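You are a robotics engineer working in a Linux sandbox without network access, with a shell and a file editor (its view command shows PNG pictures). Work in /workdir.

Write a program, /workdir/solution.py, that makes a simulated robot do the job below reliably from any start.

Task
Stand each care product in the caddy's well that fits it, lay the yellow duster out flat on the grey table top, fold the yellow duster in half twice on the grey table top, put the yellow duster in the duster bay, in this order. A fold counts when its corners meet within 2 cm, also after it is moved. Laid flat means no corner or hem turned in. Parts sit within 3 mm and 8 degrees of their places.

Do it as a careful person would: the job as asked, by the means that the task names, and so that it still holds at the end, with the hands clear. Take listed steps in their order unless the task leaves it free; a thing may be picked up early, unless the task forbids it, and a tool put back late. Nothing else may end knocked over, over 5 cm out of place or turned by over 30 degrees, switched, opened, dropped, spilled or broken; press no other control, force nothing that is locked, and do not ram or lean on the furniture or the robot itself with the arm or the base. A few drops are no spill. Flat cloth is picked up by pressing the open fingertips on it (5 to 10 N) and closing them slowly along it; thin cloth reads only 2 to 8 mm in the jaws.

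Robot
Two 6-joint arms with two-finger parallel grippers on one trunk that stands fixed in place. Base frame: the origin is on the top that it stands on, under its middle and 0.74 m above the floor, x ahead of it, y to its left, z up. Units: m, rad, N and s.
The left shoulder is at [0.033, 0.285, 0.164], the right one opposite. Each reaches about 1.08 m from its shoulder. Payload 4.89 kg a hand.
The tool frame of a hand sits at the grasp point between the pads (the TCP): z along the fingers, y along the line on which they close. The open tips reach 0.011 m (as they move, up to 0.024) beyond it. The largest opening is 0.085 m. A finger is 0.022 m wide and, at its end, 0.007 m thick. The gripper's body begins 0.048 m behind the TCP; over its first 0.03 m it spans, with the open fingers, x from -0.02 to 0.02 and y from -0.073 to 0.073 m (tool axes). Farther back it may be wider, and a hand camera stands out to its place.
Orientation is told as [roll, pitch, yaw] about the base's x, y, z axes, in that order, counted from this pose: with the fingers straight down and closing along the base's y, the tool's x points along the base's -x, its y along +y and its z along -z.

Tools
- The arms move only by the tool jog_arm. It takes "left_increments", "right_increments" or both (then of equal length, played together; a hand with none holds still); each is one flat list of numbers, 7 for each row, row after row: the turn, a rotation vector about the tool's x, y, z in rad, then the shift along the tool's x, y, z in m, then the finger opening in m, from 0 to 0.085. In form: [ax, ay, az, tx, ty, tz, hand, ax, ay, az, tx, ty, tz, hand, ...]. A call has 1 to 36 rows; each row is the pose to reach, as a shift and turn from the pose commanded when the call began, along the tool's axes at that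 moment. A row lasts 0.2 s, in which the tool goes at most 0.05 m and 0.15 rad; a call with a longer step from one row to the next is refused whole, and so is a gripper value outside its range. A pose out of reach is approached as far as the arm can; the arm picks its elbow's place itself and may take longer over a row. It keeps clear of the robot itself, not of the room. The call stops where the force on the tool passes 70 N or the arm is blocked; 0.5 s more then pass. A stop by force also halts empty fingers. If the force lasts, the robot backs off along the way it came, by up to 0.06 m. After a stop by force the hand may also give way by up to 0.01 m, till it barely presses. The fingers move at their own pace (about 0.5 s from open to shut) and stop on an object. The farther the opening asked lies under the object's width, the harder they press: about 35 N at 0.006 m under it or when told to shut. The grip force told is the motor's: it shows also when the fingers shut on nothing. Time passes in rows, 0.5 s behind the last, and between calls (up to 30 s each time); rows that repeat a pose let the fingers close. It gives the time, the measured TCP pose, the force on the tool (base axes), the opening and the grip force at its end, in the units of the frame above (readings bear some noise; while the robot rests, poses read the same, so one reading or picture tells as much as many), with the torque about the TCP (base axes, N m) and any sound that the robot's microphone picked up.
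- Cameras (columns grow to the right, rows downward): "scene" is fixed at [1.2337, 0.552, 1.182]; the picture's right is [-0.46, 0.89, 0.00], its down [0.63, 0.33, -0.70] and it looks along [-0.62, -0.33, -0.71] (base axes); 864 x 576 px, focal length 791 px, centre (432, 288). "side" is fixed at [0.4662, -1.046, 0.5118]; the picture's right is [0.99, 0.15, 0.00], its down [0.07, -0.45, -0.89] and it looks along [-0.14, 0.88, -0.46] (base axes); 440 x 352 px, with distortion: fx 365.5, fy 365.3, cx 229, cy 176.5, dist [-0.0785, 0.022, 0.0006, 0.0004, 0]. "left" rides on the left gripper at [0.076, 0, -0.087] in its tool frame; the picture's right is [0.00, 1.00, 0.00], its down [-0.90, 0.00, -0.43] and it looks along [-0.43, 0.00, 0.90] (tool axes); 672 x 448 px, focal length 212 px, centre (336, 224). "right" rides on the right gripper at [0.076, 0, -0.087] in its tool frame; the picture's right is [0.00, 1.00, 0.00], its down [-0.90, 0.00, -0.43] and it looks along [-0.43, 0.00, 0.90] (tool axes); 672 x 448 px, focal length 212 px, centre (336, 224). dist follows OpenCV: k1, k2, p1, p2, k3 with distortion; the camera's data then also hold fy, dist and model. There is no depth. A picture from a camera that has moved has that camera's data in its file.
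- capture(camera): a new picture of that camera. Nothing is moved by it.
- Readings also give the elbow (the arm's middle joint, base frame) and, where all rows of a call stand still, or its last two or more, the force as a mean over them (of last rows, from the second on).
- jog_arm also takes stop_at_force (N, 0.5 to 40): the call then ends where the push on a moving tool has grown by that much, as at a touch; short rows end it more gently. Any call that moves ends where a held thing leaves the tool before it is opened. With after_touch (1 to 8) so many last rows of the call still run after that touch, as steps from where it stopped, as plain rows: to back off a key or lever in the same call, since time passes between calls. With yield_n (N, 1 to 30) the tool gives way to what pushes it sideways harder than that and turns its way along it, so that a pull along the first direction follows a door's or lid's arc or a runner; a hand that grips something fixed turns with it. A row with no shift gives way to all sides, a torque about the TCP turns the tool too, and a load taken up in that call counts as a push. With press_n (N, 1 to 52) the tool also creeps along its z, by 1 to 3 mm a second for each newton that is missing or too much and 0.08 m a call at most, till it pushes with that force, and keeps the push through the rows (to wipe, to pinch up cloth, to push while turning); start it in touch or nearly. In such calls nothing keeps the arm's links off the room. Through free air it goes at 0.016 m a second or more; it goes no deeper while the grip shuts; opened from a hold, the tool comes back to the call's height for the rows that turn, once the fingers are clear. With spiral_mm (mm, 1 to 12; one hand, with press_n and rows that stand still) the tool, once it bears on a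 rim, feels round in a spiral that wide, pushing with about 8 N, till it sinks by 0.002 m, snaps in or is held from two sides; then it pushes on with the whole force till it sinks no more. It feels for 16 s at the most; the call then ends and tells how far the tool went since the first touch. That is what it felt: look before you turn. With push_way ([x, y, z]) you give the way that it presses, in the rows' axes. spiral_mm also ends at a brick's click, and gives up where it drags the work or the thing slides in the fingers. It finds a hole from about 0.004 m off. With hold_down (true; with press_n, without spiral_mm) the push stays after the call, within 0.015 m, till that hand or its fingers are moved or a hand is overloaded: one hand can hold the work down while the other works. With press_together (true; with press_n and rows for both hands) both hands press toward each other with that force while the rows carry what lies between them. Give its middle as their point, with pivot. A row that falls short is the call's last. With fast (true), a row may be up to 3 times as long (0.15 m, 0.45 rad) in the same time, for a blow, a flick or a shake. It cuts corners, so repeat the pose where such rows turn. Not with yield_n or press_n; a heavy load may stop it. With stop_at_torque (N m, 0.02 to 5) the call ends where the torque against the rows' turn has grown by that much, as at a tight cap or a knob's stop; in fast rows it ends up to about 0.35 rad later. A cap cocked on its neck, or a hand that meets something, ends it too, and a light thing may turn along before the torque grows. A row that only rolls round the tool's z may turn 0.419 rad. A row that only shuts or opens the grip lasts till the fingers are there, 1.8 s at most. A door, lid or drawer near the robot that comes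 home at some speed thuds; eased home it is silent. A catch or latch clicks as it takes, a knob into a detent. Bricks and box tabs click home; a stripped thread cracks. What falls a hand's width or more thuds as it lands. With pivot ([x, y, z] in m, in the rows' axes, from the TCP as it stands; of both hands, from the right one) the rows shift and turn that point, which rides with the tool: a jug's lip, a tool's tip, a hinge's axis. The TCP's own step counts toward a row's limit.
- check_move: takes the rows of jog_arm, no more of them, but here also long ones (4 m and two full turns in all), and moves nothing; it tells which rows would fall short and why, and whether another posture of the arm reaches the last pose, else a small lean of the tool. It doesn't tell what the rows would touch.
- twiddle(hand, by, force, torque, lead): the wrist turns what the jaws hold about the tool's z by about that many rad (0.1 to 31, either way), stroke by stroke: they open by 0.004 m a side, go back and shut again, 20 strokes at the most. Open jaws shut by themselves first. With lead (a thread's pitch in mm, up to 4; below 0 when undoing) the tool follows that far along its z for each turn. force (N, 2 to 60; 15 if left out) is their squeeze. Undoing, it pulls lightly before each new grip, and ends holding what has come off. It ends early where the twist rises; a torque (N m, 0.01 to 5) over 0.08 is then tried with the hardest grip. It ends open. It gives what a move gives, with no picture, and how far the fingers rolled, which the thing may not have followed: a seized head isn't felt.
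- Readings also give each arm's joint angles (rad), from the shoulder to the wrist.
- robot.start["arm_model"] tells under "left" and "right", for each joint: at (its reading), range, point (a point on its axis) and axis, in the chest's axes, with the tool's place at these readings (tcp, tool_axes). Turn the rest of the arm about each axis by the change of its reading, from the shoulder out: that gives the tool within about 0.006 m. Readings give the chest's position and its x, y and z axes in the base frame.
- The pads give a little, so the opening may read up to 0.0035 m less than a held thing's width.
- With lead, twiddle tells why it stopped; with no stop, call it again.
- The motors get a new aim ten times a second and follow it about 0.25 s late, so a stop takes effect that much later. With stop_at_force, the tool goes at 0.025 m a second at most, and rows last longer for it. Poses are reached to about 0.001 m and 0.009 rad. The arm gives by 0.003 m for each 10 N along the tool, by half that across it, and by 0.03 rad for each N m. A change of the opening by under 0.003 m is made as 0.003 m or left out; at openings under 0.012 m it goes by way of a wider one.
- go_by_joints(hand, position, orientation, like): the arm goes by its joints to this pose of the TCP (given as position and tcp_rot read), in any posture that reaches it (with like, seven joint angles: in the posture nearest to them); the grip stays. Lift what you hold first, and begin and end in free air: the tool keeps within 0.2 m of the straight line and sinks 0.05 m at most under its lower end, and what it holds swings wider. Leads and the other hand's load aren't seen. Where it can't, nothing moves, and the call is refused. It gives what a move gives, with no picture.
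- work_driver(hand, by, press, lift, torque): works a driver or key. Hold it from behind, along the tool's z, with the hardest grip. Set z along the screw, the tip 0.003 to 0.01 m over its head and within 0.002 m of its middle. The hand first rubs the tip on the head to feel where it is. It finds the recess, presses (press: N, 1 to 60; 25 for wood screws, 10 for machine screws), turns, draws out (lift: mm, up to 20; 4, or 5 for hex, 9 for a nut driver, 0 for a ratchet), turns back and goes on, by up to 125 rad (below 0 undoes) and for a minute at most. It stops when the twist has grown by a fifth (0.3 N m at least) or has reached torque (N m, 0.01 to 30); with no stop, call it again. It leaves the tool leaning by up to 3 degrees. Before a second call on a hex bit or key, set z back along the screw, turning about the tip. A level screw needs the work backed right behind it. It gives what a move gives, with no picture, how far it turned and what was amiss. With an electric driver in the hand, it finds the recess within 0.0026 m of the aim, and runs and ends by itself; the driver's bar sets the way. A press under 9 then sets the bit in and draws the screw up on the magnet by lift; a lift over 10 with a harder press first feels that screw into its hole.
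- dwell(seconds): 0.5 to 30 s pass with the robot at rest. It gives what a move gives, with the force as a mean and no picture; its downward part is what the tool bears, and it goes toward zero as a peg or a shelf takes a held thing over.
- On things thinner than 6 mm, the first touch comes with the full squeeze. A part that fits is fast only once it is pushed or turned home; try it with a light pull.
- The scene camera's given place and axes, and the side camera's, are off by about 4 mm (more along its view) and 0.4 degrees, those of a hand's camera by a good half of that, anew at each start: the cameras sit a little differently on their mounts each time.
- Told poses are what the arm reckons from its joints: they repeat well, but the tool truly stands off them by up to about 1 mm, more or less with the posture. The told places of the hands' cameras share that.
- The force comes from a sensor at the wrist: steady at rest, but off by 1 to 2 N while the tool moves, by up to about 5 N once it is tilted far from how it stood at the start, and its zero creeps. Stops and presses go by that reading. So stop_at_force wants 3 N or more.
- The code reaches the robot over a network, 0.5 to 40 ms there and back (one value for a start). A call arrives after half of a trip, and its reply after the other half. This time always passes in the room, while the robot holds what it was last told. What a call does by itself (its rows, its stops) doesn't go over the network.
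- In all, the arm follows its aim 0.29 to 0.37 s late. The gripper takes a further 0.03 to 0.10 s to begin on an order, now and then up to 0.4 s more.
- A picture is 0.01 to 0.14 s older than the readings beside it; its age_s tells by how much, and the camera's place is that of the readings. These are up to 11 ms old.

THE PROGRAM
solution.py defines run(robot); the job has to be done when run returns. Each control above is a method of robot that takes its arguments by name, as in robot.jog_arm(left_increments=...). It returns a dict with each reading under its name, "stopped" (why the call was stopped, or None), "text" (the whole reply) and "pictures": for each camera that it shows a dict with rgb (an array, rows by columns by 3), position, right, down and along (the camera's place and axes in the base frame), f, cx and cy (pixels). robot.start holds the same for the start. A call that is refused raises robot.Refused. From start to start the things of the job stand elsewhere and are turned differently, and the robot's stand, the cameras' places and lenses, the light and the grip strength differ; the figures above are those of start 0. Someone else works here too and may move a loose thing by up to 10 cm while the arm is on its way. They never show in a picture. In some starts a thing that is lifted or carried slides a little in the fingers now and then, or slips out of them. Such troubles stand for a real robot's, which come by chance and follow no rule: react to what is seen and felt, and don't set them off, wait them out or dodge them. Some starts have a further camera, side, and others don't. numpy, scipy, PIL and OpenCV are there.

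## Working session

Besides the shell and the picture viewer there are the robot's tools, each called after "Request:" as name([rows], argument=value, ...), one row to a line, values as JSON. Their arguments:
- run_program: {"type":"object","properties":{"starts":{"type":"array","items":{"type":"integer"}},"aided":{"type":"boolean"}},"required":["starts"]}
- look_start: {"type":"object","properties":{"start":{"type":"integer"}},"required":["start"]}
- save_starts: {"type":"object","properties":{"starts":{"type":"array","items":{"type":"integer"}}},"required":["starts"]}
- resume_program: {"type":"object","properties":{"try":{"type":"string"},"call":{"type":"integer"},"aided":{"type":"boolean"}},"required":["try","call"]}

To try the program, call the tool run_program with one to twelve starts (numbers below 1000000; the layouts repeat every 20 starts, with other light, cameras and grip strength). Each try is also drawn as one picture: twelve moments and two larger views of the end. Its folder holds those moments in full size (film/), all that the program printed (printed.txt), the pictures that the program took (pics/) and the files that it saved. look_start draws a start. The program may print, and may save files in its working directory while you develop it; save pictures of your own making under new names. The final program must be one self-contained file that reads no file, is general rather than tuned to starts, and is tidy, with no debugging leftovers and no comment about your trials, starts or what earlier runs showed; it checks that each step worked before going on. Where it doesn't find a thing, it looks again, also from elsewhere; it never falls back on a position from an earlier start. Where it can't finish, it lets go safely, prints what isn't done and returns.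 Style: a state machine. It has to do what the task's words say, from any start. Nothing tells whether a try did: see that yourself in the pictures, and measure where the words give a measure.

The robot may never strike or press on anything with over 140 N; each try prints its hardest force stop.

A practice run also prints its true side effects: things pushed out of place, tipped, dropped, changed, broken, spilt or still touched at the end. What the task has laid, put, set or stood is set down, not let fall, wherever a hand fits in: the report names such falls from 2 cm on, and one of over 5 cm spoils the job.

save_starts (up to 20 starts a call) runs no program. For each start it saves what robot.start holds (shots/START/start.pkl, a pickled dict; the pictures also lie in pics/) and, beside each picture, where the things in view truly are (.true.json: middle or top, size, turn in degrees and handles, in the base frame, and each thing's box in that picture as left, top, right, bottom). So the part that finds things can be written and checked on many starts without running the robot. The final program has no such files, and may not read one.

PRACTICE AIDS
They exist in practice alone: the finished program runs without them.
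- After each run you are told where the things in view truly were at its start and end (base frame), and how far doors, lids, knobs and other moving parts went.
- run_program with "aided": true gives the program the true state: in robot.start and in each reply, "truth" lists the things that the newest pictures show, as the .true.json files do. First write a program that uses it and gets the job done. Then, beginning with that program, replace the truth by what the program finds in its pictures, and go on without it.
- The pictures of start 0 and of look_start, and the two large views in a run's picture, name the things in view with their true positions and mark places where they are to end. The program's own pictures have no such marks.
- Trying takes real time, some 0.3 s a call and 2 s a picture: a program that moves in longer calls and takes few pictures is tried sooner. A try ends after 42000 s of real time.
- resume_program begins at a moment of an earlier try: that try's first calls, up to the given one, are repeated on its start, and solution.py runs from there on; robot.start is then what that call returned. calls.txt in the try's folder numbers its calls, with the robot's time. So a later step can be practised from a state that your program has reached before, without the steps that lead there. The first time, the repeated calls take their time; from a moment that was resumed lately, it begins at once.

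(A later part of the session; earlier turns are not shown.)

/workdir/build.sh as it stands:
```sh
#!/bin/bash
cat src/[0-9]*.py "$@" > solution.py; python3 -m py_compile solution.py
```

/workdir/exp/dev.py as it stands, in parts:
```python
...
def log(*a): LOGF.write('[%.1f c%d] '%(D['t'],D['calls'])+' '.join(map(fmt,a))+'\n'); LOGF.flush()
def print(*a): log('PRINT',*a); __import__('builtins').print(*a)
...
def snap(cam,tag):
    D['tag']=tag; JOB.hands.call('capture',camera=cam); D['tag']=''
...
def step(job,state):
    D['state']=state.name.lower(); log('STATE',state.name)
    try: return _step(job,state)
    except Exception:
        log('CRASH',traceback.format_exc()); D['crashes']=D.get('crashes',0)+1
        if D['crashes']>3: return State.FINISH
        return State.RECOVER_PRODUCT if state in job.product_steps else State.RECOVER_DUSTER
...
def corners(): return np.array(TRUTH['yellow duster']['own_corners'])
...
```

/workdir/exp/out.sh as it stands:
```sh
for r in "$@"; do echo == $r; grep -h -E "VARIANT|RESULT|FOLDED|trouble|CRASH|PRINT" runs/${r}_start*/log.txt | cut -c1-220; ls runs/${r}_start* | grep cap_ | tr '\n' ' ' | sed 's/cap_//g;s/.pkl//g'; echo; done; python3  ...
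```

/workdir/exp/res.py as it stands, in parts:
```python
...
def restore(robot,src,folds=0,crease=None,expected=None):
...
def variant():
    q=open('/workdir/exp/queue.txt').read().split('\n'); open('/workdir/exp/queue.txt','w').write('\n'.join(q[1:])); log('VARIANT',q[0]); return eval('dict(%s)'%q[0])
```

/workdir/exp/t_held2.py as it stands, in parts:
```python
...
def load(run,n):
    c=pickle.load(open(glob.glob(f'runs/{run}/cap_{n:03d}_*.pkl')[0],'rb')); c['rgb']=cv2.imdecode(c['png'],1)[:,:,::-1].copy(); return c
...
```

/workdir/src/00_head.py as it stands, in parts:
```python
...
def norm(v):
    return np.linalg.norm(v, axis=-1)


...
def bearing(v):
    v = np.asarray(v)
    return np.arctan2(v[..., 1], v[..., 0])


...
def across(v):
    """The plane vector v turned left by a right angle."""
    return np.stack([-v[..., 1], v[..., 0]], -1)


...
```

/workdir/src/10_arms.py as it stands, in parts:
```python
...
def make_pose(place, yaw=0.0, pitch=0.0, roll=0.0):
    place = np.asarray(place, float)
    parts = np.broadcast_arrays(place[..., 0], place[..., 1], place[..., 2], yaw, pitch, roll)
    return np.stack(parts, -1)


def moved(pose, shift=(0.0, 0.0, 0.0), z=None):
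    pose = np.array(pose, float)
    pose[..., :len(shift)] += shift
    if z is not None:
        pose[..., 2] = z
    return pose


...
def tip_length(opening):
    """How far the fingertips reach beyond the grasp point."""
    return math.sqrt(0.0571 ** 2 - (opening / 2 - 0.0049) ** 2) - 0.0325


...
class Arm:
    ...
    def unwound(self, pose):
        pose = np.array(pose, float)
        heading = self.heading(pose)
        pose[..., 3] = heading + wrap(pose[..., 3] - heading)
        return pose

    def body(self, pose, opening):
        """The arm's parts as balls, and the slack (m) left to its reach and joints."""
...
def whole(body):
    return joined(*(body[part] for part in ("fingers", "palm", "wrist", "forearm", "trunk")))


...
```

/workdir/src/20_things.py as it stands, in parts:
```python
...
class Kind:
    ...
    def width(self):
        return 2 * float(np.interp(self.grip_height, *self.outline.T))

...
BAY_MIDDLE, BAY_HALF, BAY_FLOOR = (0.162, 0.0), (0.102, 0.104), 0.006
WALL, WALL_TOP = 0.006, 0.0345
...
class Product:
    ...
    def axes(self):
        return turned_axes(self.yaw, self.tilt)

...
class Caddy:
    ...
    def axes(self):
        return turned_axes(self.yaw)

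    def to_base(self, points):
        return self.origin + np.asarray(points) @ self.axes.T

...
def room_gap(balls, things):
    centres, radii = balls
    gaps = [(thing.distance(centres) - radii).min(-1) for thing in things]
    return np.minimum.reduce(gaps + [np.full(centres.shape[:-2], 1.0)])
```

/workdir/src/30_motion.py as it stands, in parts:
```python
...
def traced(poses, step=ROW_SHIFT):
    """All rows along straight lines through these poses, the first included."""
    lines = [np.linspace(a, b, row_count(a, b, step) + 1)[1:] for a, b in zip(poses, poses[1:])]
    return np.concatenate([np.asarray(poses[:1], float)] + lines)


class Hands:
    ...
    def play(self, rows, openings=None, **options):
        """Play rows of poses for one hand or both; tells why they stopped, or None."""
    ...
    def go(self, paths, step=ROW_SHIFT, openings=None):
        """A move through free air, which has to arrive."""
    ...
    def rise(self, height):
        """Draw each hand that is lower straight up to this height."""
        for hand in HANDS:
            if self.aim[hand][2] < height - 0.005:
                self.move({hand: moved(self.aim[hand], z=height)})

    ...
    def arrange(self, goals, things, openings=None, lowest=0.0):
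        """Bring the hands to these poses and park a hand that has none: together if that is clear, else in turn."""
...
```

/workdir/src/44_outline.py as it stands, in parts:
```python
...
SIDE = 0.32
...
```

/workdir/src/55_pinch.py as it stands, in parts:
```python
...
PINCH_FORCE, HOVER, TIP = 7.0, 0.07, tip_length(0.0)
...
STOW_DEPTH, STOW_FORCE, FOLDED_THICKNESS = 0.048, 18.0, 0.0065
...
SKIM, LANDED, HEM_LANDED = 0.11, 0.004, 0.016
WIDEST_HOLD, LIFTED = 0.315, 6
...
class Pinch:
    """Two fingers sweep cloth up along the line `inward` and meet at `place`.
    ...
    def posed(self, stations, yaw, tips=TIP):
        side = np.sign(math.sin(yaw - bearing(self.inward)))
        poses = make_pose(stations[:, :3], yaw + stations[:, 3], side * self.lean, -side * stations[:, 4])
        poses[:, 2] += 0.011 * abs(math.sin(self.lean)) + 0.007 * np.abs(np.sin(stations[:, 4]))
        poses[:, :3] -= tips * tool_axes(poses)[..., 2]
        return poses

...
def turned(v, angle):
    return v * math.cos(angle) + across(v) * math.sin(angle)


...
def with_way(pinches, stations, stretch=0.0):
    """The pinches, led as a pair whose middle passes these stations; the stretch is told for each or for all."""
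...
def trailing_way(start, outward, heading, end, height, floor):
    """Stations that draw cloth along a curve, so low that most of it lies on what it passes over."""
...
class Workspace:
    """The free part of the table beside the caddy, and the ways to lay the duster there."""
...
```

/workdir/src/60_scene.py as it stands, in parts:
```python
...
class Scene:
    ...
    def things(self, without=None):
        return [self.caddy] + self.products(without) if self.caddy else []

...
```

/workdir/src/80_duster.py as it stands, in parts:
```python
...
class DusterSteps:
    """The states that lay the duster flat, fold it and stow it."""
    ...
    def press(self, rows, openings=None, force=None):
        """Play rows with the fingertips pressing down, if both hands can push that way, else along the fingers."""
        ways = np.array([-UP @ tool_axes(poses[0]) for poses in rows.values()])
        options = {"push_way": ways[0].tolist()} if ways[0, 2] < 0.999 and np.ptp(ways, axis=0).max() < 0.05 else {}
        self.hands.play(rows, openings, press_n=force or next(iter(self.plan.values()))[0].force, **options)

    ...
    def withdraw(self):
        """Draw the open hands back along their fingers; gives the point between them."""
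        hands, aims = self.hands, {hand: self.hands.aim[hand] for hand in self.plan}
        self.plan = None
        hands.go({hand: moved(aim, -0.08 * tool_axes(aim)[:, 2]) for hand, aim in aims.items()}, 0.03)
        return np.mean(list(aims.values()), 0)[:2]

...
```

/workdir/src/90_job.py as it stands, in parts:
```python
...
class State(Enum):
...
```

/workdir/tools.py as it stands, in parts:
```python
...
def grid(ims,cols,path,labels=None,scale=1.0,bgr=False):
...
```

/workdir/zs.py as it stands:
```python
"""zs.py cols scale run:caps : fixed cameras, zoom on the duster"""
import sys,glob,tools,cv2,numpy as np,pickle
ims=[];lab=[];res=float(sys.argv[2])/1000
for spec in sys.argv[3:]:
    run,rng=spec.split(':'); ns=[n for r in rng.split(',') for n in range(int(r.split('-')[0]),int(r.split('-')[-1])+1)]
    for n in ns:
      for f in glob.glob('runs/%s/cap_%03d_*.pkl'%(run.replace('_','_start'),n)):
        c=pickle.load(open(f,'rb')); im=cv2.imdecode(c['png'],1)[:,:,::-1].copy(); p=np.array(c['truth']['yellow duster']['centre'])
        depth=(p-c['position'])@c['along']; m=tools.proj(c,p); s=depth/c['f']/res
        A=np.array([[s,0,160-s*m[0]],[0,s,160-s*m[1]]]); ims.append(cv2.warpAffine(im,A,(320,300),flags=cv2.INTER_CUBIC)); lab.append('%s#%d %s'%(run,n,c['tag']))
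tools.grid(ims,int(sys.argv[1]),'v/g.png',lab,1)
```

View /workdir/start0/pics/000_scene.png

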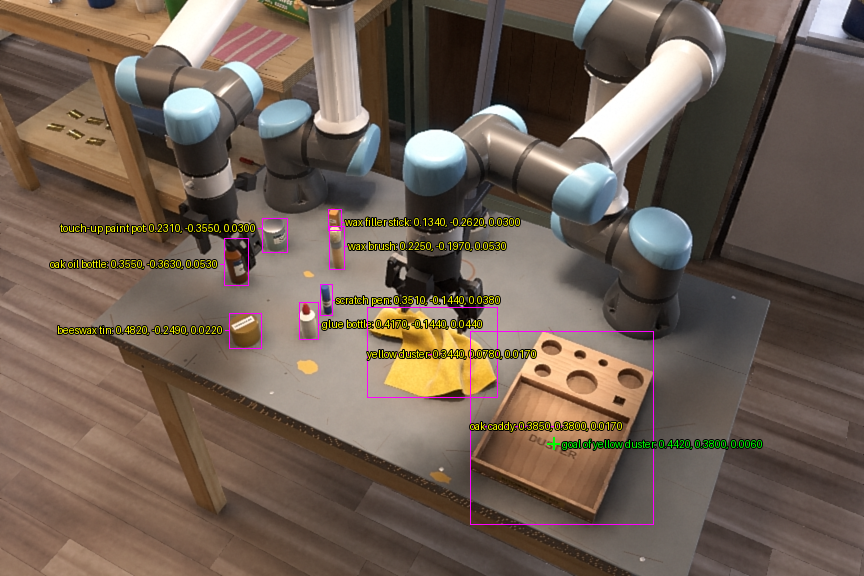

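```bash
cd /workdir && cat > exp/x11.py <<'E'
def rel(tag,s,u=None):
    k=corners()
    if u is None:
        p,poses=next(iter(s.plan.values())); h=next(iter(s.plan)); u=turned(U0,s.hands.aim[h][3]-poses[1][3])
    o=ORDER; a=(k[o,:2]@u); b=k[o,:2]@across(u); a=a-a[1:3].mean(); b=b-b.mean()
    log('RESULT',tag,'w',[round(s.hands.width(h)*1000,1) for h in s.plan or ()],'along',(a*1000).round(),'side',(b*1000).round(),'z',(k[o,2]*1000).round(),'gap',round(1000*norm(k[:,None]-k).max()))
def stows(self, point, inward):
    global U0
    U0=-inward
    toward=np.sign((corners().mean(0)[:2]-point)@across(inward))*across(inward)
    pinch = Pinch(point + V.get('inset',.025) * inward+V.get('off',0)*toward, across(inward), V.get('sweep',.06), False, force=V.get('force',20))
    heading = self.caddy.axes[:2, 1]
    end = self.caddy.to_base((*BAY_MIDDLE, 0))[:2] + (SIDE / 4 +.005- V.get('inset',.025)) * heading
    way = trailing_way(pinch.place, -inward, heading, end, WALL_TOP + V.get('high',0.025), BAY_FLOOR + 0.003)
    yield 0, with_way([pinch], way)
def sweep(s):
    rel('before',s); _sweep(s); snap('left','pinched'); rel('pinched',s)
def lay(s,lacking):
    (h,(p,poses)),=s.plan.items(); rel('lifted',s)
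    s.hands.go({h:poses[LIFTED:LIFTED+5]},.028); snap('side','way'); rel('way',s)
    rows=traced(list(poses[LIFTED+4:]),.02)[1:]; n=(len(rows)+2)//3
    for k in range(0,len(rows),n):
        s.hands.go({h:rows[k:k+n]}); snap('side','way'); rel('y%.3f z%.3f'%tuple(s.hands.aim[h][1:3]),s)
def release_fold(s):
    H=s.hands; (h,(p,poses)),=s.plan.items(); a=H.aim[h].copy()
    if V.get('stroke',4):
        op=np.clip(np.arange(-2,10)/8,0,1)*p.opening
        s.press({h:[moved(a,(0,0,tip_length(o)-TIP)) for o in op]},{h:op},V.get('stroke',4))
    else:
        op=np.array([.01,.02,.03,.04,.04]); H.play({h:[a]*5},{h:op})
    snap('side','open'); rel('opened',s)
    return s.withdraw()
def run(robot):
    global V,ORDER
    V=variant(); globals().update({k:v for k,v in V.items() if k.isupper()})
    Workspace.stows=stows; DusterSteps.lay=lay; DusterSteps.sweep=sweep; DusterSteps.release_fold=release_fold
    restore(robot,'016_start4',2,(1,0),np.array([.37,0.])); s=JOB.duster
    JOB.step(State.INSPECT); ORDER=np.argsort(corners()[:,2])
    st=JOB.step(State.STOW); JOB.step(st); rel('end',s,np.array([0,1.]))
E
cat > exp/queue.txt <<'E'
sweep=.06,inset=.025
E
./build.sh exp/dev.py exp/res.py exp/x11.py
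```

```text
(no output)
```

Request:
resume_program(try="031_start4", call=268, aided=true)

```text
start 4: the program ran to its end; ended at 505 s after 21 calls; force stops 0; side effects: none; picture: runs/053_start4/film.png
truly, at the start (base frame, m): oak oil bottle middle [0.12, -0.176, 0.053], turned -69.0 degrees; touch-up paint pot middle [0.313, -0.306, 0.03], turned 118.0 degrees; wax brush middle [0.2, -0.114, 0.053], turned 82.0 degrees; scratch pen middle [0.252, -0.201, 0.038], turned 115.0 degrees; beeswax tin middle [0.453, -0.138, 0.022], turned -169.0 degrees; glue bottle middle [0.37, -0.071, 0.044], turned 171.0 degrees; wax filler stick middle [0.487, -0.249, 0.03], turned 126.0 degrees; yellow duster middle [0.343, 0.08, 0.019], its own corners [[0.348, -0.016, 0.001], [0.301, 0.112, 0.004], [0.386, 0.199, 0.001], [0.392, 0.011, 0.001]], 28% lying open; grey table top top [0.25, 0.1, 0.0], turned 90.0 degrees; duster bay top [0.442, 0.43, 0.006], turned 90.0 degrees; oak caddy middle [0.385, 0.43, 0.017], turned 90.0 degrees
truly, at the end (base frame, m): oak oil bottle middle [0.251, 0.35, 0.059], turned -68.0 degrees; touch-up paint pot middle [0.254, 0.507, 0.036], turned 88.0 degrees; wax brush middle [0.243, 0.404, 0.059], turned 172.0 degrees; scratch pen middle [0.243, 0.449, 0.044], turned 85.0 degrees; beeswax tin middle [0.301, 0.43, 0.028], turned -168.0 degrees; glue bottle middle [0.311, 0.356, 0.05], turned 169.0 degrees; wax filler stick middle [0.312, 0.504, 0.036], turned 90.0 degrees; yellow duster middle [0.44, 0.428, 0.013], its own corners [[0.517, 0.338, 0.007], [0.51, 0.352, 0.009], [0.513, 0.355, 0.007], [0.52, 0.399, 0.013]], 26% lying open; grey table top top [0.25, 0.1, 0.0], turned 90.0 degrees; duster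 bay top [0.442, 0.43, 0.006], turned 90.0 degrees; oak caddy middle [0.385, 0.43, 0.017], turned 90.0 degrees
The fold is not true, so the duster is opened again.
```

```bash
cd /workdir && bash exp/out.sh 053; python3 zs.py 4 0.8 053_4:3-10
```

```text
== 053
[0.0 c0] VARIANT sweep=.06,inset=.025
[475.2 c2] FOLDED? 2 True gap 9 [[-3.5, -2.0, 0.25], [-0.5, 5.0, -0.75], [5.5, -2.0, -1.75], [-1.5, -1.0, 2.25]]
[479.7 c4] RESULT before w [60.4] along [7.0, 2.0, -2.0, 0.0] side [-2.0, 5.0, -2.0, -1.0] z [1.0, 2.0, 3.0, 5.0] gap 9
[485.0 c7] RESULT pinched w [11.2] along [7.0, 2.0, -2.0, 10.0] side [-2.0, 5.0, -2.0, -1.0] z [1.0, 2.0, 3.0, 6.0] gap 12
[486.9 c8] RESULT lifted w [9.5] along [6.0, 3.0, -3.0, 17.0] side [-2.0, 5.0, -1.0, -1.0] z [1.0, 2.0, 4.0, 6.0] gap 20
[490.2 c10] RESULT way w [2.4] along [7.0, 3.0, -3.0, 32.0] side [-1.0, 7.0, 2.0, -8.0] z [1.0, 3.0, 3.0, 5.0] gap 36
[492.3 c12] RESULT y0.264 z0.084 w [2.4] along [8.0, 2.0, -2.0, 39.0] side [-1.0, 5.0, -1.0, -3.0] z [1.0, 2.0, 3.0, 6.0] gap 41
[494.4 c14] RESULT y0.381 z0.084 w [2.4] along [11.0, 6.0, -6.0, 44.0] side [-1.0, 4.0, -1.0, -2.0] z [1.0, 2.0, 1.0, 27.0] gap 56
[496.6 c16] RESULT y0.489 z0.037 w [2.4] along [10.0, 7.0, -7.0, 55.0] side [2.0, 5.0, -2.0, -4.0] z [7.0, 8.0, 7.0, 14.0] gap 62
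[499.9 c18] RESULT opened w [59.7] along [10.0, 7.0, -7.0, 53.0] side [2.0, 5.0, -2.0, -5.0] z [7.0, 9.0, 7.0, 13.0] gap 60
[504.3 c21] FOLDED? 2 False gap 61 [[2.0, -23.0, -2.0], [-5.0, -9.0, 0.0], [-2.0, -6.0, -2.0], [5.0, 38.0, 4.0]]
[504.3 c21] PRINT The fold is not true, so the duster is opened again.
[504.3 c21] RESULT end w [] along [10.0, 7.0, -7.0, 54.0] side [2.0, 5.0, -2.0, -5.0] z [7.0, 9.0, 7.0, 13.0] gap 61
001_inspect 002_stow 003_stow_pinched 004_stow_way 005_stow_way 006_stow_way 007_stow_way 008_stow_open 009_inspect 
053_start4   w 59.7 along [ 5  0 -4 -2] side [-2  5 -2 -1] z [1 2 3 5] gap  9 -> along [ -6  -9 -23  38] side [ 2  5 -2 -5] z [ 7  9  7 13] gap 61
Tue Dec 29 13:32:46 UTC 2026
```

View /workdir/v/g.png

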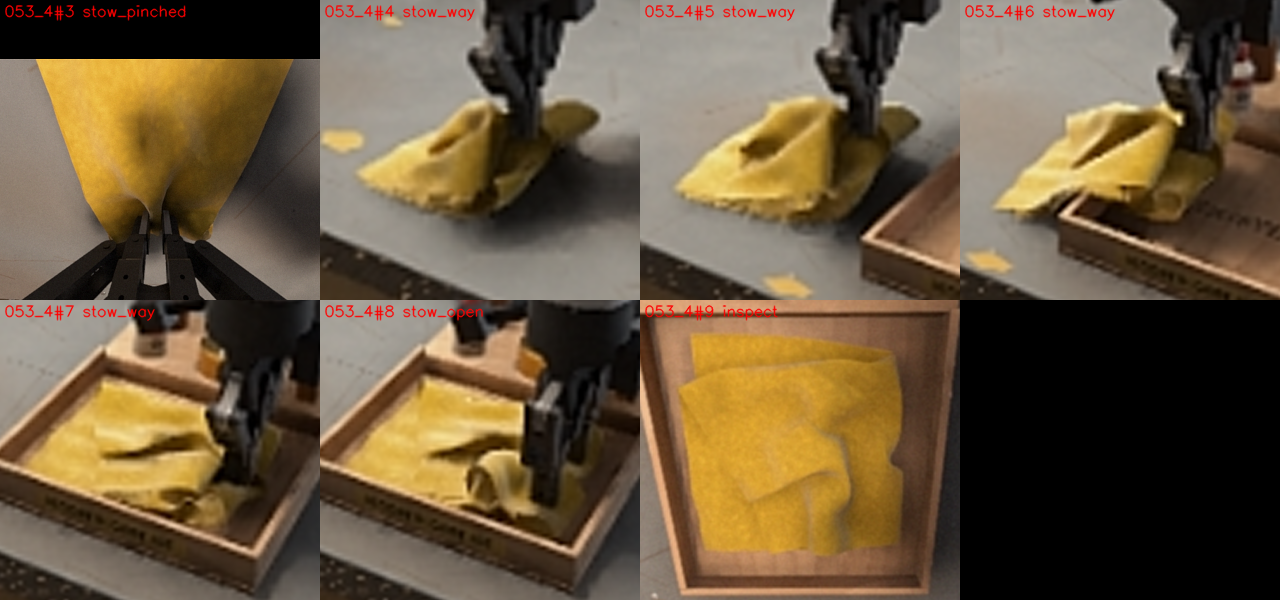

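```bash
cd /workdir && cat exp/x9.py; grep -h RESULT runs/046*/log.txt runs/042*/log.txt | cut -c1-200 | tail -12; grep -h "top_z\|TRUE" runs/05[12]*/log.txt | cut -c1-330; python3 - <<'E'
import pickle,glob
c=pickle.load(open(sorted(glob.glob('/workdir/runs/051_start4/cap_*'))[-1],'rb')); print(c['truth']['yellow duster'])
E
cat runs/051_start4/calls.txt | tail -8
```

```text
exec(open('/workdir/exp/x8.py').read().split('def stows')[0])
def inch(length,force,span=.052,back=.012,inside=.018):
    H=JOB.hands; s=JOB.duster; k=corners(); c=k[np.argmax(k[:,2])][:2]; hd=JOB.scene.caddy.axes[:2,1]
    w=np.sign((np.array(TRUTH['yellow duster']['centre'][:2])-c)@across(hd))*across(hd)
    rear=c+back*hd+inside*w
    pose=H.arm['left'].unwound(make_pose([*rear+span/2*hd,tip_length(span)+BAY_FLOOR+.008],bearing(hd)-math.pi/2))
    H.arrange({'left':moved(pose,(0,0,.07))},JOB.scene.things(),{'left':span}); H.go({'left':pose}); c0=corners(); s.plan={}
    def rows(base,ts,closing):
        o=span-length*np.array(ts if closing else 1-np.array(ts)); o0=o[0]
        return [moved(base,(*-hd*length/2*t,tip_length(q)-tip_length(o0))) for t,q in zip(ts,o)],o
    r,o=rows(pose,[0,0,0,.33,.67,1,1],True); H.play({'left':r},{'left':o},press_n=force); report(s,'closed',c0); snap('left','closed')
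    r,o=rows(H.aim['left'],[0,.33,.67,1,1],False); H.play({'left':r},{'left':o},press_n=force); report(s,'opened',c0)
    H.rise(.1); report(s,'risen',c0); report(s,'now'); s.plan=None
def run(robot):
    global V
    V=variant(); globals().update({k:v for k,v in V.items() if k.isupper()})
    restore(robot,'016_start4',2,(0,1),np.array([.44,.43])); s=JOB.duster; D['state']='tidy'; snap('left','')
    for a in V['inch']: inch(*a)
    closeups('bay',[(0,.0,.12,0),(.78,.08,.10,-.45)])
[492.1 c9] RESULT stow 2 way w [9.2] gap 15 [[1, -7, 4], [-5, -2, 2], [4, 2, 1], [1, 8, 6]]
[493.4 c11] RESULT stow 2 y0.167 z0.084 w [9.2] gap 15 [[1, -7, 4], [-5, -2, 2], [3, 2, 1], [0, 8, 6]]
[494.8 c13] RESULT stow 2 y0.198 z0.084 w [9.2] gap 15 [[2, -7, 4], [-4, -3, 2], [3, 2, 1], [0, 8, 6]]
[496.1 c15] RESULT stow 2 y0.234 z0.084 w [9.2] gap 16 [[2, -7, 4], [-5, -3, 2], [3, 2, 1], [-1, 9, 6]]
[497.4 c17] RESULT stow 2 y0.269 z0.084 w [9.2] gap 16 [[2, -8, 4], [-5, -4, 2], [3, 2, 1], [-1, 8, 6]]
[498.7 c19] RESULT stow 2 y0.304 z0.084 w [9.2] gap 16 [[2, -8, 4], [-4, -3, 2], [4, 2, 1], [0, 8, 6]]
[500.1 c21] RESULT stow 2 y0.336 z0.084 w [9.2] gap 18 [[2, -8, 4], [-4, -4, 2], [4, 1, 1], [0, 10, 6]]
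[501.4 c23] RESULT stow 2 y0.368 z0.084 w [9.2] gap 19 [[2, -8, 4], [-4, -4, 2], [3, 0, 1], [-1, 11, 6]]
[502.7 c25] RESULT stow 2 y0.400 z0.085 w [9.2] gap 19 [[1, -7, 3], [-4, -4, 2], [4, 1, 1], [-2, 10, 11]]
[504.0 c27] RESULT stow 2 y0.432 z0.069 w [9.2] gap 34 [[1, -5, 13], [-5, -1, 8], [3, 4, 6], [0, 1, 40]]
[505.3 c29] RESULT stow 2 y0.464 z0.054 w [9.2] gap 13 [[0, -2, 43], [-3, -2, 38], [3, -1, 33], [-1, 4, 32]]
[506.7 c31] RESULT stow 2 y0.496 z0.038 w [9.2] gap 19 [[0, -6, 12], [-3, -5, 10], [2, -3, 7], [0, 13, 16]]
[475.2 c2]   find 0.4s area 0.275 cut 0.00 sides [164.0, 172.0, 168.0, 163.0] dent 7 corners [[[0.286, -0.087], 93], [[0.456, -0.085], 88], [[0.444, 0.078], 99], [[0.28, 0.077], 89]] TRUE 0.26 0.021 [[0.285, -0.086, 0.003], [0.288, -0.079, 0.002], [0.294, -0.086, 0.001], [0.287, -0.085, 0.005]] pairs [3.0, 7.0, 8.0, 8.0, 9.0, 9.
[506.1 c27]   find 0.4s area 0.299 cut 0.00 sides [165.0, 165.0, 195.0, 169.0] dent 11 corners [[[0.517, 0.321], 103], [[0.519, 0.502], 95], [[0.36, 0.49], 109], [[0.353, 0.336], 101], [[0.339, 0.319], 0]] TRUE 0.27 0.026 [[0.514, 0.327, 0.017], [0.511, 0.337, 0.011], [0.516, 0.339, 0.007], [0.517, 0.343, 0.013]] pairs [7.0, 7.0
[475.2 c2]   find 0.4s area 0.275 cut 0.00 sides [164.0, 172.0, 168.0, 163.0] dent 7 corners [[[0.286, -0.087], 92], [[0.457, -0.086], 88], [[0.444, 0.079], 99], [[0.282, 0.077], 92]] TRUE 0.26 0.021 [[0.285, -0.086, 0.003], [0.288, -0.079, 0.002], [0.294, -0.086, 0.001], [0.287, -0.085, 0.005]] pairs [3.0, 7.0, 8.0, 8.0, 9.0, 9
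[507.6 c27]   find 0.4s area 0.299 cut 0.00 sides [164.0, 166.0, 197.0, 168.0] dent 12 corners [[[0.498, 0.316], 148], [[0.517, 0.323], 114], [[0.518, 0.505], 94], [[0.358, 0.487], 111], [[0.357, 0.335], 103], [[0.339, 0.32], 0]] TRUE 0.26 0.027 [[0.516, 0.328, 0.009], [0.513, 0.339, 0.008], [0.518, 0.342, 0.007], [0.519, 0.345,
{'name': 'yellow duster', 'centre': [0.439, 0.414, 0.011], 'corners': [[0.514, 0.327, 0.017], [0.514, 0.501, 0.014], [0.359, 0.488, 0.007], [0.351, 0.342, 0.007]], 'top_z': 0.026, 'own_corners': [[0.514, 0.327, 0.017], [0.511, 0.337, 0.011], [0.516, 0.339, 0.007], [0.517, 0.343, 0.013]], 'lies_open': 0.27}
288 500.2 s jog_arm
289 500.2 s capture
290 501.5 s jog_arm
291 501.5 s capture
292 503.5 s jog_arm
293 504.8 s jog_arm
294 506.1 s jog_arm
295 506.3 s capture
```

```bash
cd /workdir && python3 - <<'E'
import pickle,glob,cv2,numpy as np,tools
ims=[]
for r in ('051','052','034'):
    f=[f for f in sorted(glob.glob(f'/workdir/runs/{r}_start4/cap_*')) if 'inspect' in f]
    for g in (f[0],f[-1]) if r=='051' else (f[-1],):
        c=pickle.load(open(g,'rb')); im=cv2.imdecode(c['png'],1)[:,:,::-1]
        m=np.array(c['truth']['yellow duster']['centre']); s=np.arange(-.11,.11,.0005)
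        P=np.stack(np.meshgrid(m[0]+s,m[1]-s),-1); P=np.concatenate([P,np.full(P.shape[:2]+(1,),m[2])],-1)
        d=P-c['position']; z=d@c['along']; u=c['cx']+c['f']*(d@c['right'])/z; v=c['cy']+c['f']*(d@c['down'])/z
        w=cv2.remap(im,u.astype('f4'),v.astype('f4'),cv2.INTER_CUBIC); gr=w[...,:2].astype(float).mean(-1); y=(gr-w[...,2])>.45*gr; lo,hi=np.percentile(gr[y],(3,99.5))
        e=np.repeat((np.clip((gr-lo)/(hi-lo),0,1)*255).astype('u1')[...,None],3,-1).copy()
        K=np.array(c['truth']['yellow duster']['own_corners'])
        for k,col in zip((2,1,0,3),[(255,0,0),(0,200,0),(0,80,255),(255,0,255)]): cv2.circle(e,(int((K[k,0]-m[0]+.11)/.0005),int((m[1]-K[k,1]+.11)/.0005)),3,col,-1)
        ims.append(e)
tools.grid(ims,4,'v/g.png',['before','051','052','034'],1)
E
```

```text
(no output)
```

View /workdir/v/g.png

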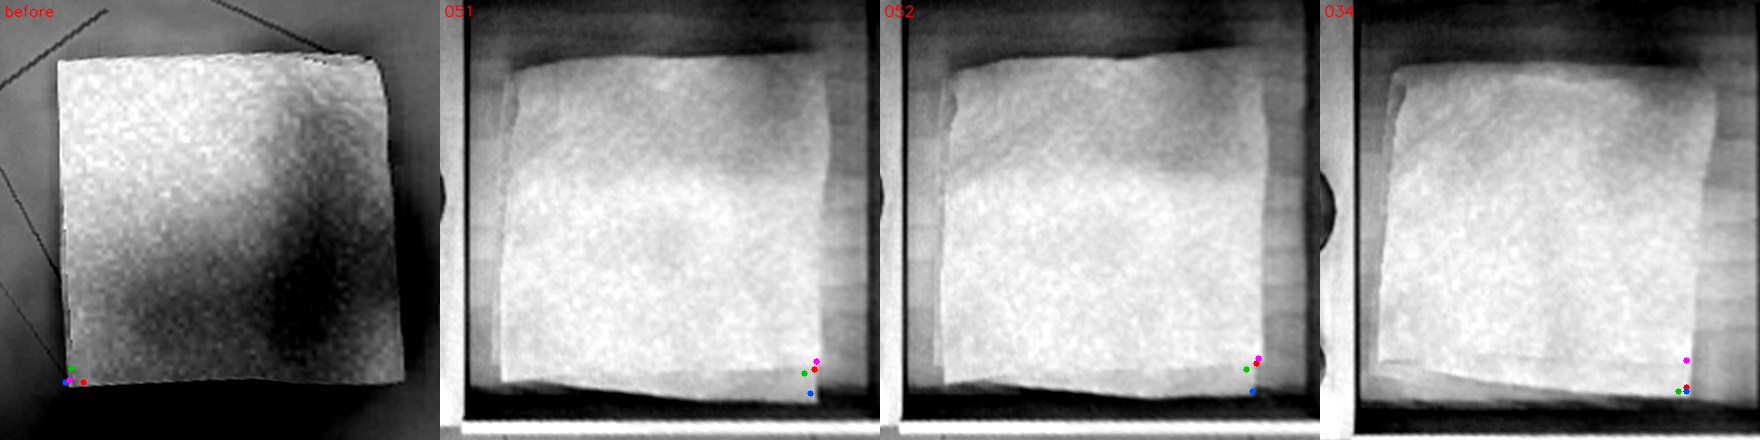

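```bash
cd /workdir && cat > exp/x12.py <<'E'
def rel(tag,s,u=np.array([0,1.])):
    k=corners()
    o=ORDER; a=(k[o,:2]@u); b=k[o,:2]@across(u); m=a[1:3].mean(); a=a-m; b=b-b.mean()
    log('RESULT',tag,'w',[round(s.hands.width(h)*1000,1) for h in s.plan or ()],'at %.3f'%m,'along',(a*1000).round(),'side',(b*1000).round(),'z',(k[o,2]*1000).round(),'top',TRUTH['yellow duster']['top_z'],'gap',round(1000*norm(k[:,None]-k).max()))
def stows(self, point, inward):
    pinch = Pinch(point + STOW_DEPTH * inward, inward, STOW_DEPTH + 0.008, step=FOLDED_THICKNESS, force=STOW_FORCE)
    heading = self.caddy.axes[:2, 1]
    end = self.caddy.to_base((*BAY_MIDDLE, 0))[:2] + V.get('far',.072) * heading
    way = trailing_way(pinch.place, -inward, heading, end, WALL_TOP + V.get('high',0.025), BAY_FLOOR + 0.003)
    for bow in (0.3, 0.15, 0.0):
        way[-2:, 4] = 0.5 * bow, bow
        yield 10 * (0.45 - bow), with_way([pinch], way)
def comb(back,length,force,inside=.022):
    H=JOB.hands; s=JOB.duster; hd=JOB.scene.caddy.axes[:2,1]; d=TRUTH['yellow duster']; c=corners()[ORDER[-1],:2]
    w=np.sign((np.array(d['centre'][:2])-c)@across(hd))*across(hd)
    front=max(np.array(d['corners'])[:,:2]@hd); start=c+(front-back-c@hd)*hd+inside*w
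    pose=H.arm['left'].unwound(make_pose([*start,TIP+BAY_FLOOR+.008],bearing(hd)+V.get('sy',-1)*math.pi/2))
    H.arrange({'left':moved(pose,(0,0,.06))},JOB.scene.things(),{'left':0.0}); H.go({'left':pose}); s.plan={}
    op=np.clip(np.arange(-3,11)/10,0,1)*length
    H.play({'left':[moved(pose,(*-hd*o/2,tip_length(o)-TIP)) for o in op]},{'left':op},press_n=force); snap('side','combed'); rel('combed',s)
    H.rise(.09); snap('side','risen'); rel('risen',s); s.plan=None
def run(robot):
    global V,ORDER
    V=variant(); globals().update({k:v for k,v in V.items() if k.isupper()})
    Workspace.stows=stows; ORDER=np.array([2,1,0,3]); DusterSteps.lay=_lay; DusterSteps.sweep=_sweep
    if V.get('bay'):
        restore(robot,'016_start4',2,(0,1),np.array([.44,.43])); s=JOB.duster; snap('left','')
    else:
        restore(robot,'016_start4',2,(1,0),np.array([.37,0.])); s=JOB.duster
        JOB.step(State.INSPECT); JOB.step(State.STOW); snap('side','stowed')
    rel('stowed',s); log('RESULT calls',D['calls'])
    for a in V['combs']: comb(*a)
    JOB.step(State.INSPECT); rel('end',s)
E
cat > exp/queue.txt <<'E'
STOW_DEPTH=.024,STOW_FORCE=10,FOLDED_THICKNESS=.005,combs=[(.016,.08,4),(.075,.07,4)]
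E
./build.sh exp/dev.py exp/res.py exp/x12.py
```

```text
(no output)
```

Request:
resume_program(try="031_start4", call=268, aided=true)

```text
start 4: the program ran to its end; ended at 512 s after 25 calls; force stops 0; side effects: none; picture: runs/054_start4/film.png
truly, at the start (base frame, m): oak oil bottle middle [0.12, -0.176, 0.053], turned -69.0 degrees; touch-up paint pot middle [0.313, -0.306, 0.03], turned 118.0 degrees; wax brush middle [0.2, -0.114, 0.053], turned 82.0 degrees; scratch pen middle [0.252, -0.201, 0.038], turned 115.0 degrees; beeswax tin middle [0.453, -0.138, 0.022], turned -169.0 degrees; glue bottle middle [0.37, -0.071, 0.044], turned 171.0 degrees; wax filler stick middle [0.487, -0.249, 0.03], turned 126.0 degrees; yellow duster middle [0.343, 0.08, 0.019], its own corners [[0.348, -0.016, 0.001], [0.301, 0.112, 0.004], [0.386, 0.199, 0.001], [0.392, 0.011, 0.001]], 28% lying open; grey table top top [0.25, 0.1, 0.0], turned 90.0 degrees; duster bay top [0.442, 0.43, 0.006], turned 90.0 degrees; oak caddy middle [0.385, 0.43, 0.017], turned 90.0 degrees
truly, at the end (base frame, m): oak oil bottle middle [0.251, 0.35, 0.059], turned -68.0 degrees; touch-up paint pot middle [0.254, 0.507, 0.036], turned 88.0 degrees; wax brush middle [0.243, 0.404, 0.059], turned 172.0 degrees; scratch pen middle [0.243, 0.449, 0.044], turned 85.0 degrees; beeswax tin middle [0.301, 0.43, 0.028], turned -168.0 degrees; glue bottle middle [0.311, 0.356, 0.05], turned 169.0 degrees; wax filler stick middle [0.312, 0.504, 0.036], turned 90.0 degrees; yellow duster middle [0.443, 0.384, 0.014], its own corners [[0.498, 0.327, 0.012], [0.491, 0.329, 0.023], [0.498, 0.327, 0.007], [0.473, 0.327, 0.041]], 22% lying open; grey table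 top top [0.25, 0.1, 0.0], turned 90.0 degrees; duster bay top [0.442, 0.43, 0.006], turned 90.0 degrees; oak caddy middle [0.385, 0.43, 0.017], turned 90.0 degrees
The fold is not true, so the duster is opened again.
```

```bash
cd /workdir && bash exp/out.sh 054; python3 zs.py 4 0.8 054_4:3-10
```

```text
== 054
[0.0 c0] VARIANT STOW_DEPTH=.024,STOW_FORCE=10,FOLDED_THICKNESS=.005,combs=[(.016,.08,4),(.075,.07,4)]
[475.2 c2] FOLDED? 2 True gap 9 [[-3.5, -2.0, 0.25], [-0.5, 5.0, -0.75], [5.5, -2.0, -1.75], [-1.5, -1.0, 2.25]]
[496.1 c11] RESULT stowed w [] at 0.342 along [11.0, 7.0, -7.0, 13.0] side [-2.0, 3.0, 1.0, -3.0] z [7.0, 8.0, 7.0, 12.0] top 0.027 gap 21
[496.1 c11] RESULT calls 11
[502.0 c15] RESULT combed w [] at 0.328 along [0.0, 1.0, -1.0, 0.0] side [-1.0, 4.0, -0.0, -2.0] z [7.0, 14.0, 8.0, 24.0] top 0.051 gap 17
[503.1 c17] RESULT risen w [] at 0.328 along [0.0, 1.0, -1.0, 0.0] side [-1.0, 4.0, -0.0, -2.0] z [7.0, 14.0, 8.0, 24.0] top 0.039 gap 17
[509.4 c21] RESULT combed w [] at 0.328 along [-2.0, 1.0, -1.0, -1.0] side [-6.0, 2.0, -6.0, 10.0] z [7.0, 22.0, 11.0, 42.0] top 0.046 gap 38
[510.5 c23] RESULT risen w [] at 0.328 along [-1.0, 1.0, -1.0, -1.0] side [-8.0, -1.0, -8.0, 17.0] z [7.0, 23.0, 12.0, 41.0] top 0.051 gap 42
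[512.0 c25] FOLDED? 2 False gap 42 [[8.0, -0.5, -8.75], [1.0, 1.5, 2.25], [8.0, -0.5, -13.75], [-17.0, -0.5, 20.25]]
[512.0 c25] PRINT The fold is not true, so the duster is opened again.
[512.0 c25] RESULT end w [] at 0.328 along [-1.0, 1.0, -1.0, -1.0] side [-8.0, -1.0, -8.0, 17.0] z [7.0, 23.0, 12.0, 41.0] top 0.051 gap 42
001_inspect 002_stow 003_stow_stowed 004_stow_combed 005_stow_risen 006_stow_combed 007_stow_risen 008_inspect 
054_start4   w 70.0 along [ 5  0 -4 -2] side [-2  5 -2 -1] z [1 2 3 5] gap  9 -> along [-1  2 -1 -1] side [-8 -1 -8 17] z [ 7 23 12 41] gap 42
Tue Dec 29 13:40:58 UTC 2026
```

View /workdir/v/g.png

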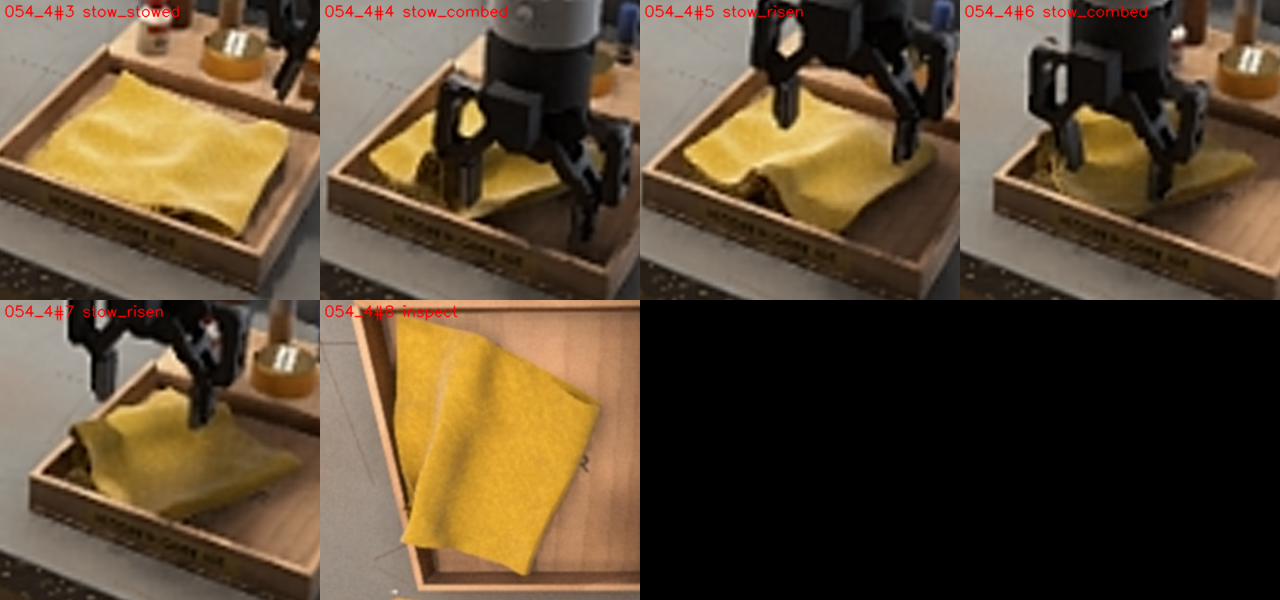

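```bash
cd /workdir && cat > exp/x13.py <<'E'
exec(open('/workdir/exp/x12.py').read().split('def stows')[0])
def stows(self, point, inward):
    pinch = Pinch(point + STOW_DEPTH * inward, inward, STOW_DEPTH + 0.008, step=FOLDED_THICKNESS, force=STOW_FORCE)
    heading = self.caddy.axes[:2, 1]
    end = self.caddy.to_base((BAY_MIDDLE[0], -BAY_HALF[1]+V.get('over',.02), 0))[:2]
    way = trailing_way(pinch.place, -inward, heading, end, WALL_TOP + V.get('high',0.025), WALL_TOP+V.get('rest',.004))
    for bow in (0.45, 0.3, 0.0):
        way[-2:, 4] = 0.5 * bow, bow
        yield 10 * (0.45 - bow), with_way([pinch], way)
def clamp():
    H=JOB.hands; s=JOB.duster; cad=JOB.scene.caddy; hd=cad.axes[:2,1]; b=V.get('bow',.9); o=V.get('open',.04)
    place=cad.to_base((BAY_MIDDLE[0], -BAY_HALF[1]+V.get('tip',.008), 0))[:2]; z=WALL_TOP+V.get('z',0.0); far=cad.to_base((*BAY_MIDDLE,0))[:2]+V.get('far',.072)*hd
    p=Pinch(place,-hd,o); yaw=H.aim['left'][3]
    st=np.array([[*place+.05*hd,z+.04,0,b],[*place+.025*hd,z+.005,0,b],[*place,z,0,b],[*place+.01*hd,z+.012,0,b],[*(place+far)/2,z+V.get('up',.012),0,b*.8],[*far-.02*hd,.03,0,.5],[*far,BAY_FLOOR+.003+LANDED,0,.35]])
    P=p.posed(st,yaw); log('gaps',room_gap(whole(H.arm['left'].body(P,o)),JOB.scene.things()))
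    H.go({'left':P[0]},openings={'left':o}); H.go({'left':P[1:3]},.015); snap('left','ready'); snap('side','ready'); s.plan={'left':(p,P)}
    op=np.linspace(o,0,6); H.play({'left':[P[2]]*8},{'left':[*op,0,0]}); snap('left','clamped'); snap('side','clamped'); rel('clamped',s)
    H.go({'left':P[3:5]},.02); snap('side','way'); rel('way',s); H.go({'left':P[5:]},.02); rel('laid',s)
    s.release_fold(); rel('released',s); snap('side','released')
def run(robot):
    global V,ORDER
    V=variant(); globals().update({k:v for k,v in V.items() if k.isupper()})
    Workspace.stows=stows; ORDER=np.array([2,1,0,3]); DusterSteps.lay=_lay; DusterSteps.sweep=_sweep
    restore(robot,'016_start4',2,(1,0),np.array([.37,0.])); s=JOB.duster
    JOB.step(State.INSPECT); JOB.step(State.STOW); snap('side','perched'); snap('left','perched')
    rel('perched',s); log('RESULT calls',D['calls'])
    clamp()
    JOB.step(State.INSPECT); rel('end',s)
E
cat > exp/queue.txt <<'E'
STOW_DEPTH=.022,STOW_FORCE=10,FOLDED_THICKNESS=.005
E
./build.sh exp/dev.py exp/res.py exp/x13.py
```

```text
(no output)
```

Request:
resume_program(try="031_start4", call=268, aided=true)

```text
start 4: the program ran to its end; ended at 512 s after 29 calls; force stops 0; side effects: none; picture: runs/055_start4/film.png
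truly, at the start (base frame, m): oak oil bottle middle [0.12, -0.176, 0.053], turned -69.0 degrees; touch-up paint pot middle [0.313, -0.306, 0.03], turned 118.0 degrees; wax brush middle [0.2, -0.114, 0.053], turned 82.0 degrees; scratch pen middle [0.252, -0.201, 0.038], turned 115.0 degrees; beeswax tin middle [0.453, -0.138, 0.022], turned -169.0 degrees; glue bottle middle [0.37, -0.071, 0.044], turned 171.0 degrees; wax filler stick middle [0.487, -0.249, 0.03], turned 126.0 degrees; yellow duster middle [0.343, 0.08, 0.019], its own corners [[0.348, -0.016, 0.001], [0.301, 0.112, 0.004], [0.386, 0.199, 0.001], [0.392, 0.011, 0.001]], 28% lying open; grey table top top [0.25, 0.1, 0.0], turned 90.0 degrees; duster bay top [0.442, 0.43, 0.006], turned 90.0 degrees; oak caddy middle [0.385, 0.43, 0.017], turned 90.0 degrees
truly, at the end (base frame, m): oak oil bottle middle [0.251, 0.35, 0.059], turned -68.0 degrees; touch-up paint pot middle [0.254, 0.507, 0.036], turned 88.0 degrees; wax brush middle [0.243, 0.404, 0.059], turned 172.0 degrees; scratch pen middle [0.243, 0.449, 0.044], turned 85.0 degrees; beeswax tin middle [0.301, 0.43, 0.028], turned -168.0 degrees; glue bottle middle [0.311, 0.356, 0.05], turned 169.0 degrees; wax filler stick middle [0.312, 0.504, 0.036], turned 90.0 degrees; yellow duster middle [0.436, 0.439, 0.011], its own corners [[0.508, 0.347, 0.007], [0.504, 0.36, 0.008], [0.509, 0.363, 0.007], [0.512, 0.365, 0.012]], 27% lying open; grey table top top [0.25, 0.1, 0.0], turned 90.0 degrees; duster bay top [0.442, 0.43, 0.006], turned 90.0 degrees; oak caddy middle [0.385, 0.43, 0.017], turned 90.0 degrees
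```

```bash
cd /workdir && bash exp/out.sh 055; grep gaps runs/055*/log.txt; python3 zs.py 5 0.7 055_4:3-12
```

```text
== 055
[0.0 c0] VARIANT STOW_DEPTH=.022,STOW_FORCE=10,FOLDED_THICKNESS=.005
[475.2 c2] FOLDED? 2 True gap 9 [[-3.5, -2.0, 0.25], [-0.5, 5.0, -0.75], [5.5, -2.0, -1.75], [-1.5, -1.0, 2.25]]
[494.6 c12] RESULT perched w [] at 0.197 along [8.0, 3.0, -3.0, 7.0] side [-3.0, 5.0, -1.0, -1.0] z [1.0, 2.0, 3.0, 5.0] top 0.059 gap 11
[494.6 c12] RESULT calls 12
[500.4 c19] RESULT clamped w [2.7] at 0.197 along [8.0, 3.0, -3.0, 9.0] side [-3.0, 5.0, -1.0, -3.0] z [1.0, 2.0, 3.0, 5.0] top 0.055 gap 12
[502.1 c21] RESULT way w [2.7] at 0.291 along [16.0, 10.0, -10.0, -1.0] side [0.0, 7.0, -1.0, -6.0] z [4.0, 6.0, 1.0, 17.0] top 0.065 gap 25
[504.1 c22] RESULT laid w [2.7] at 0.353 along [10.0, 7.0, -7.0, 13.0] side [-1.0, 4.0, 1.0, -4.0] z [7.0, 8.0, 7.0, 12.0] top 0.035 gap 20
[507.7 c24] RESULT released w [] at 0.353 along [10.0, 7.0, -7.0, 12.0] side [-1.0, 4.0, 0.0, -4.0] z [7.0, 8.0, 7.0, 12.0] top 0.027 gap 19
[512.0 c29] FOLDED? 2 False gap 19 [[-0.25, -11.75, -1.5], [-4.25, 1.25, -0.5], [0.75, 4.25, -1.5], [3.75, 6.25, 3.5]]
[512.0 c29] RESULT end w [] at 0.353 along [10.0, 7.0, -7.0, 12.0] side [-1.0, 4.0, 0.0, -4.0] z [7.0, 8.0, 7.0, 12.0] top 0.027 gap 19
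001_inspect 002_stow 003_stow_perched 004_stow_perched 005_stow_ready 006_stow_ready 007_stow_clamped 008_stow_clamped 009_stow_way 010_stow_released 011_inspect 012_inspect 
055_start4   w 20.1 along [ 5  0 -4 -2] side [-2  5 -2 -1] z [1 2 3 5] gap  9 -> along [  4   1 -12   6] side [-1  4  0 -4] z [ 7  8  7 12] gap 19
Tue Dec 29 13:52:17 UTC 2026
[494.6 c12] gaps [0.0335, 0.0348, 0.0222, 0.0323, 0.0333, 0.0129, -0.0039]
```

View /workdir/v/g.png

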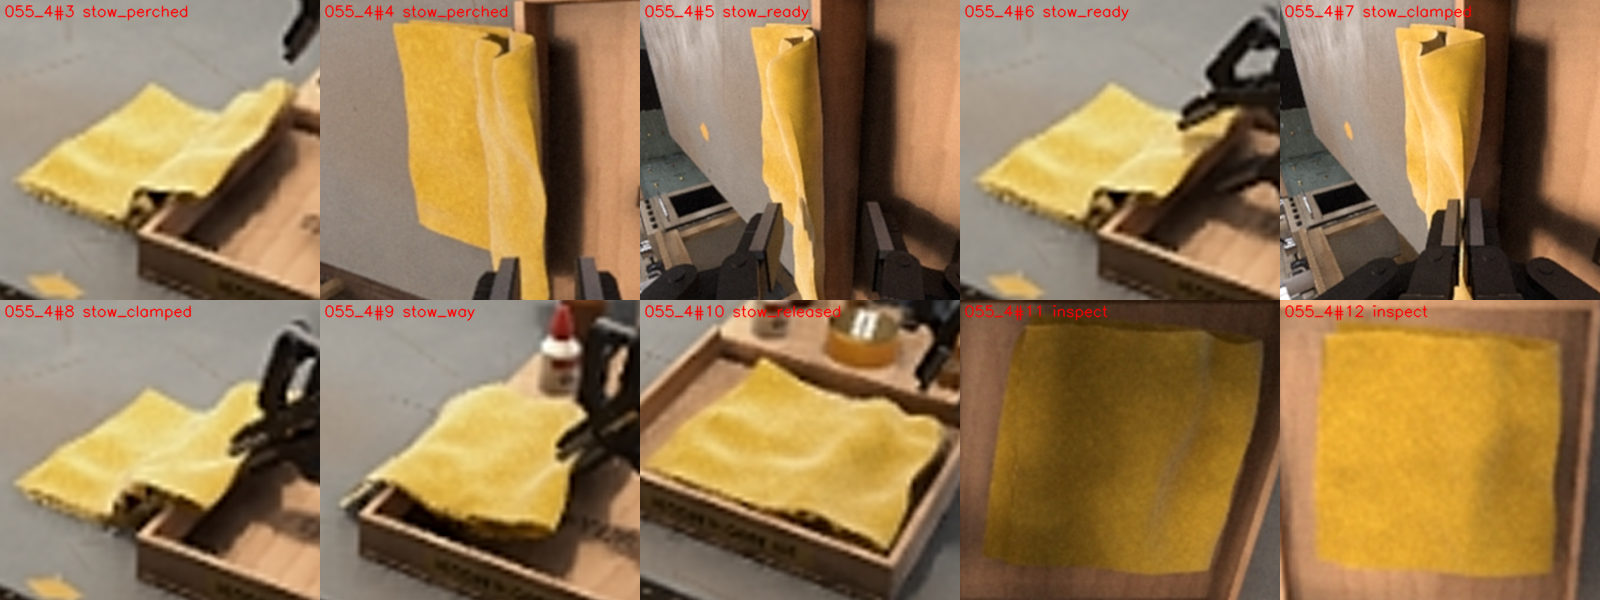

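```bash
cd /workdir && cat > exp/queue.txt <<'E'
STOW_DEPTH=.022,STOW_FORCE=10,FOLDED_THICKNESS=.005,over=.04,open=.05,far=.05,tip=.010,z=.002,bow=1.0
E
./build.sh exp/dev.py exp/res.py exp/x13.py
```

```text
(no output)
```

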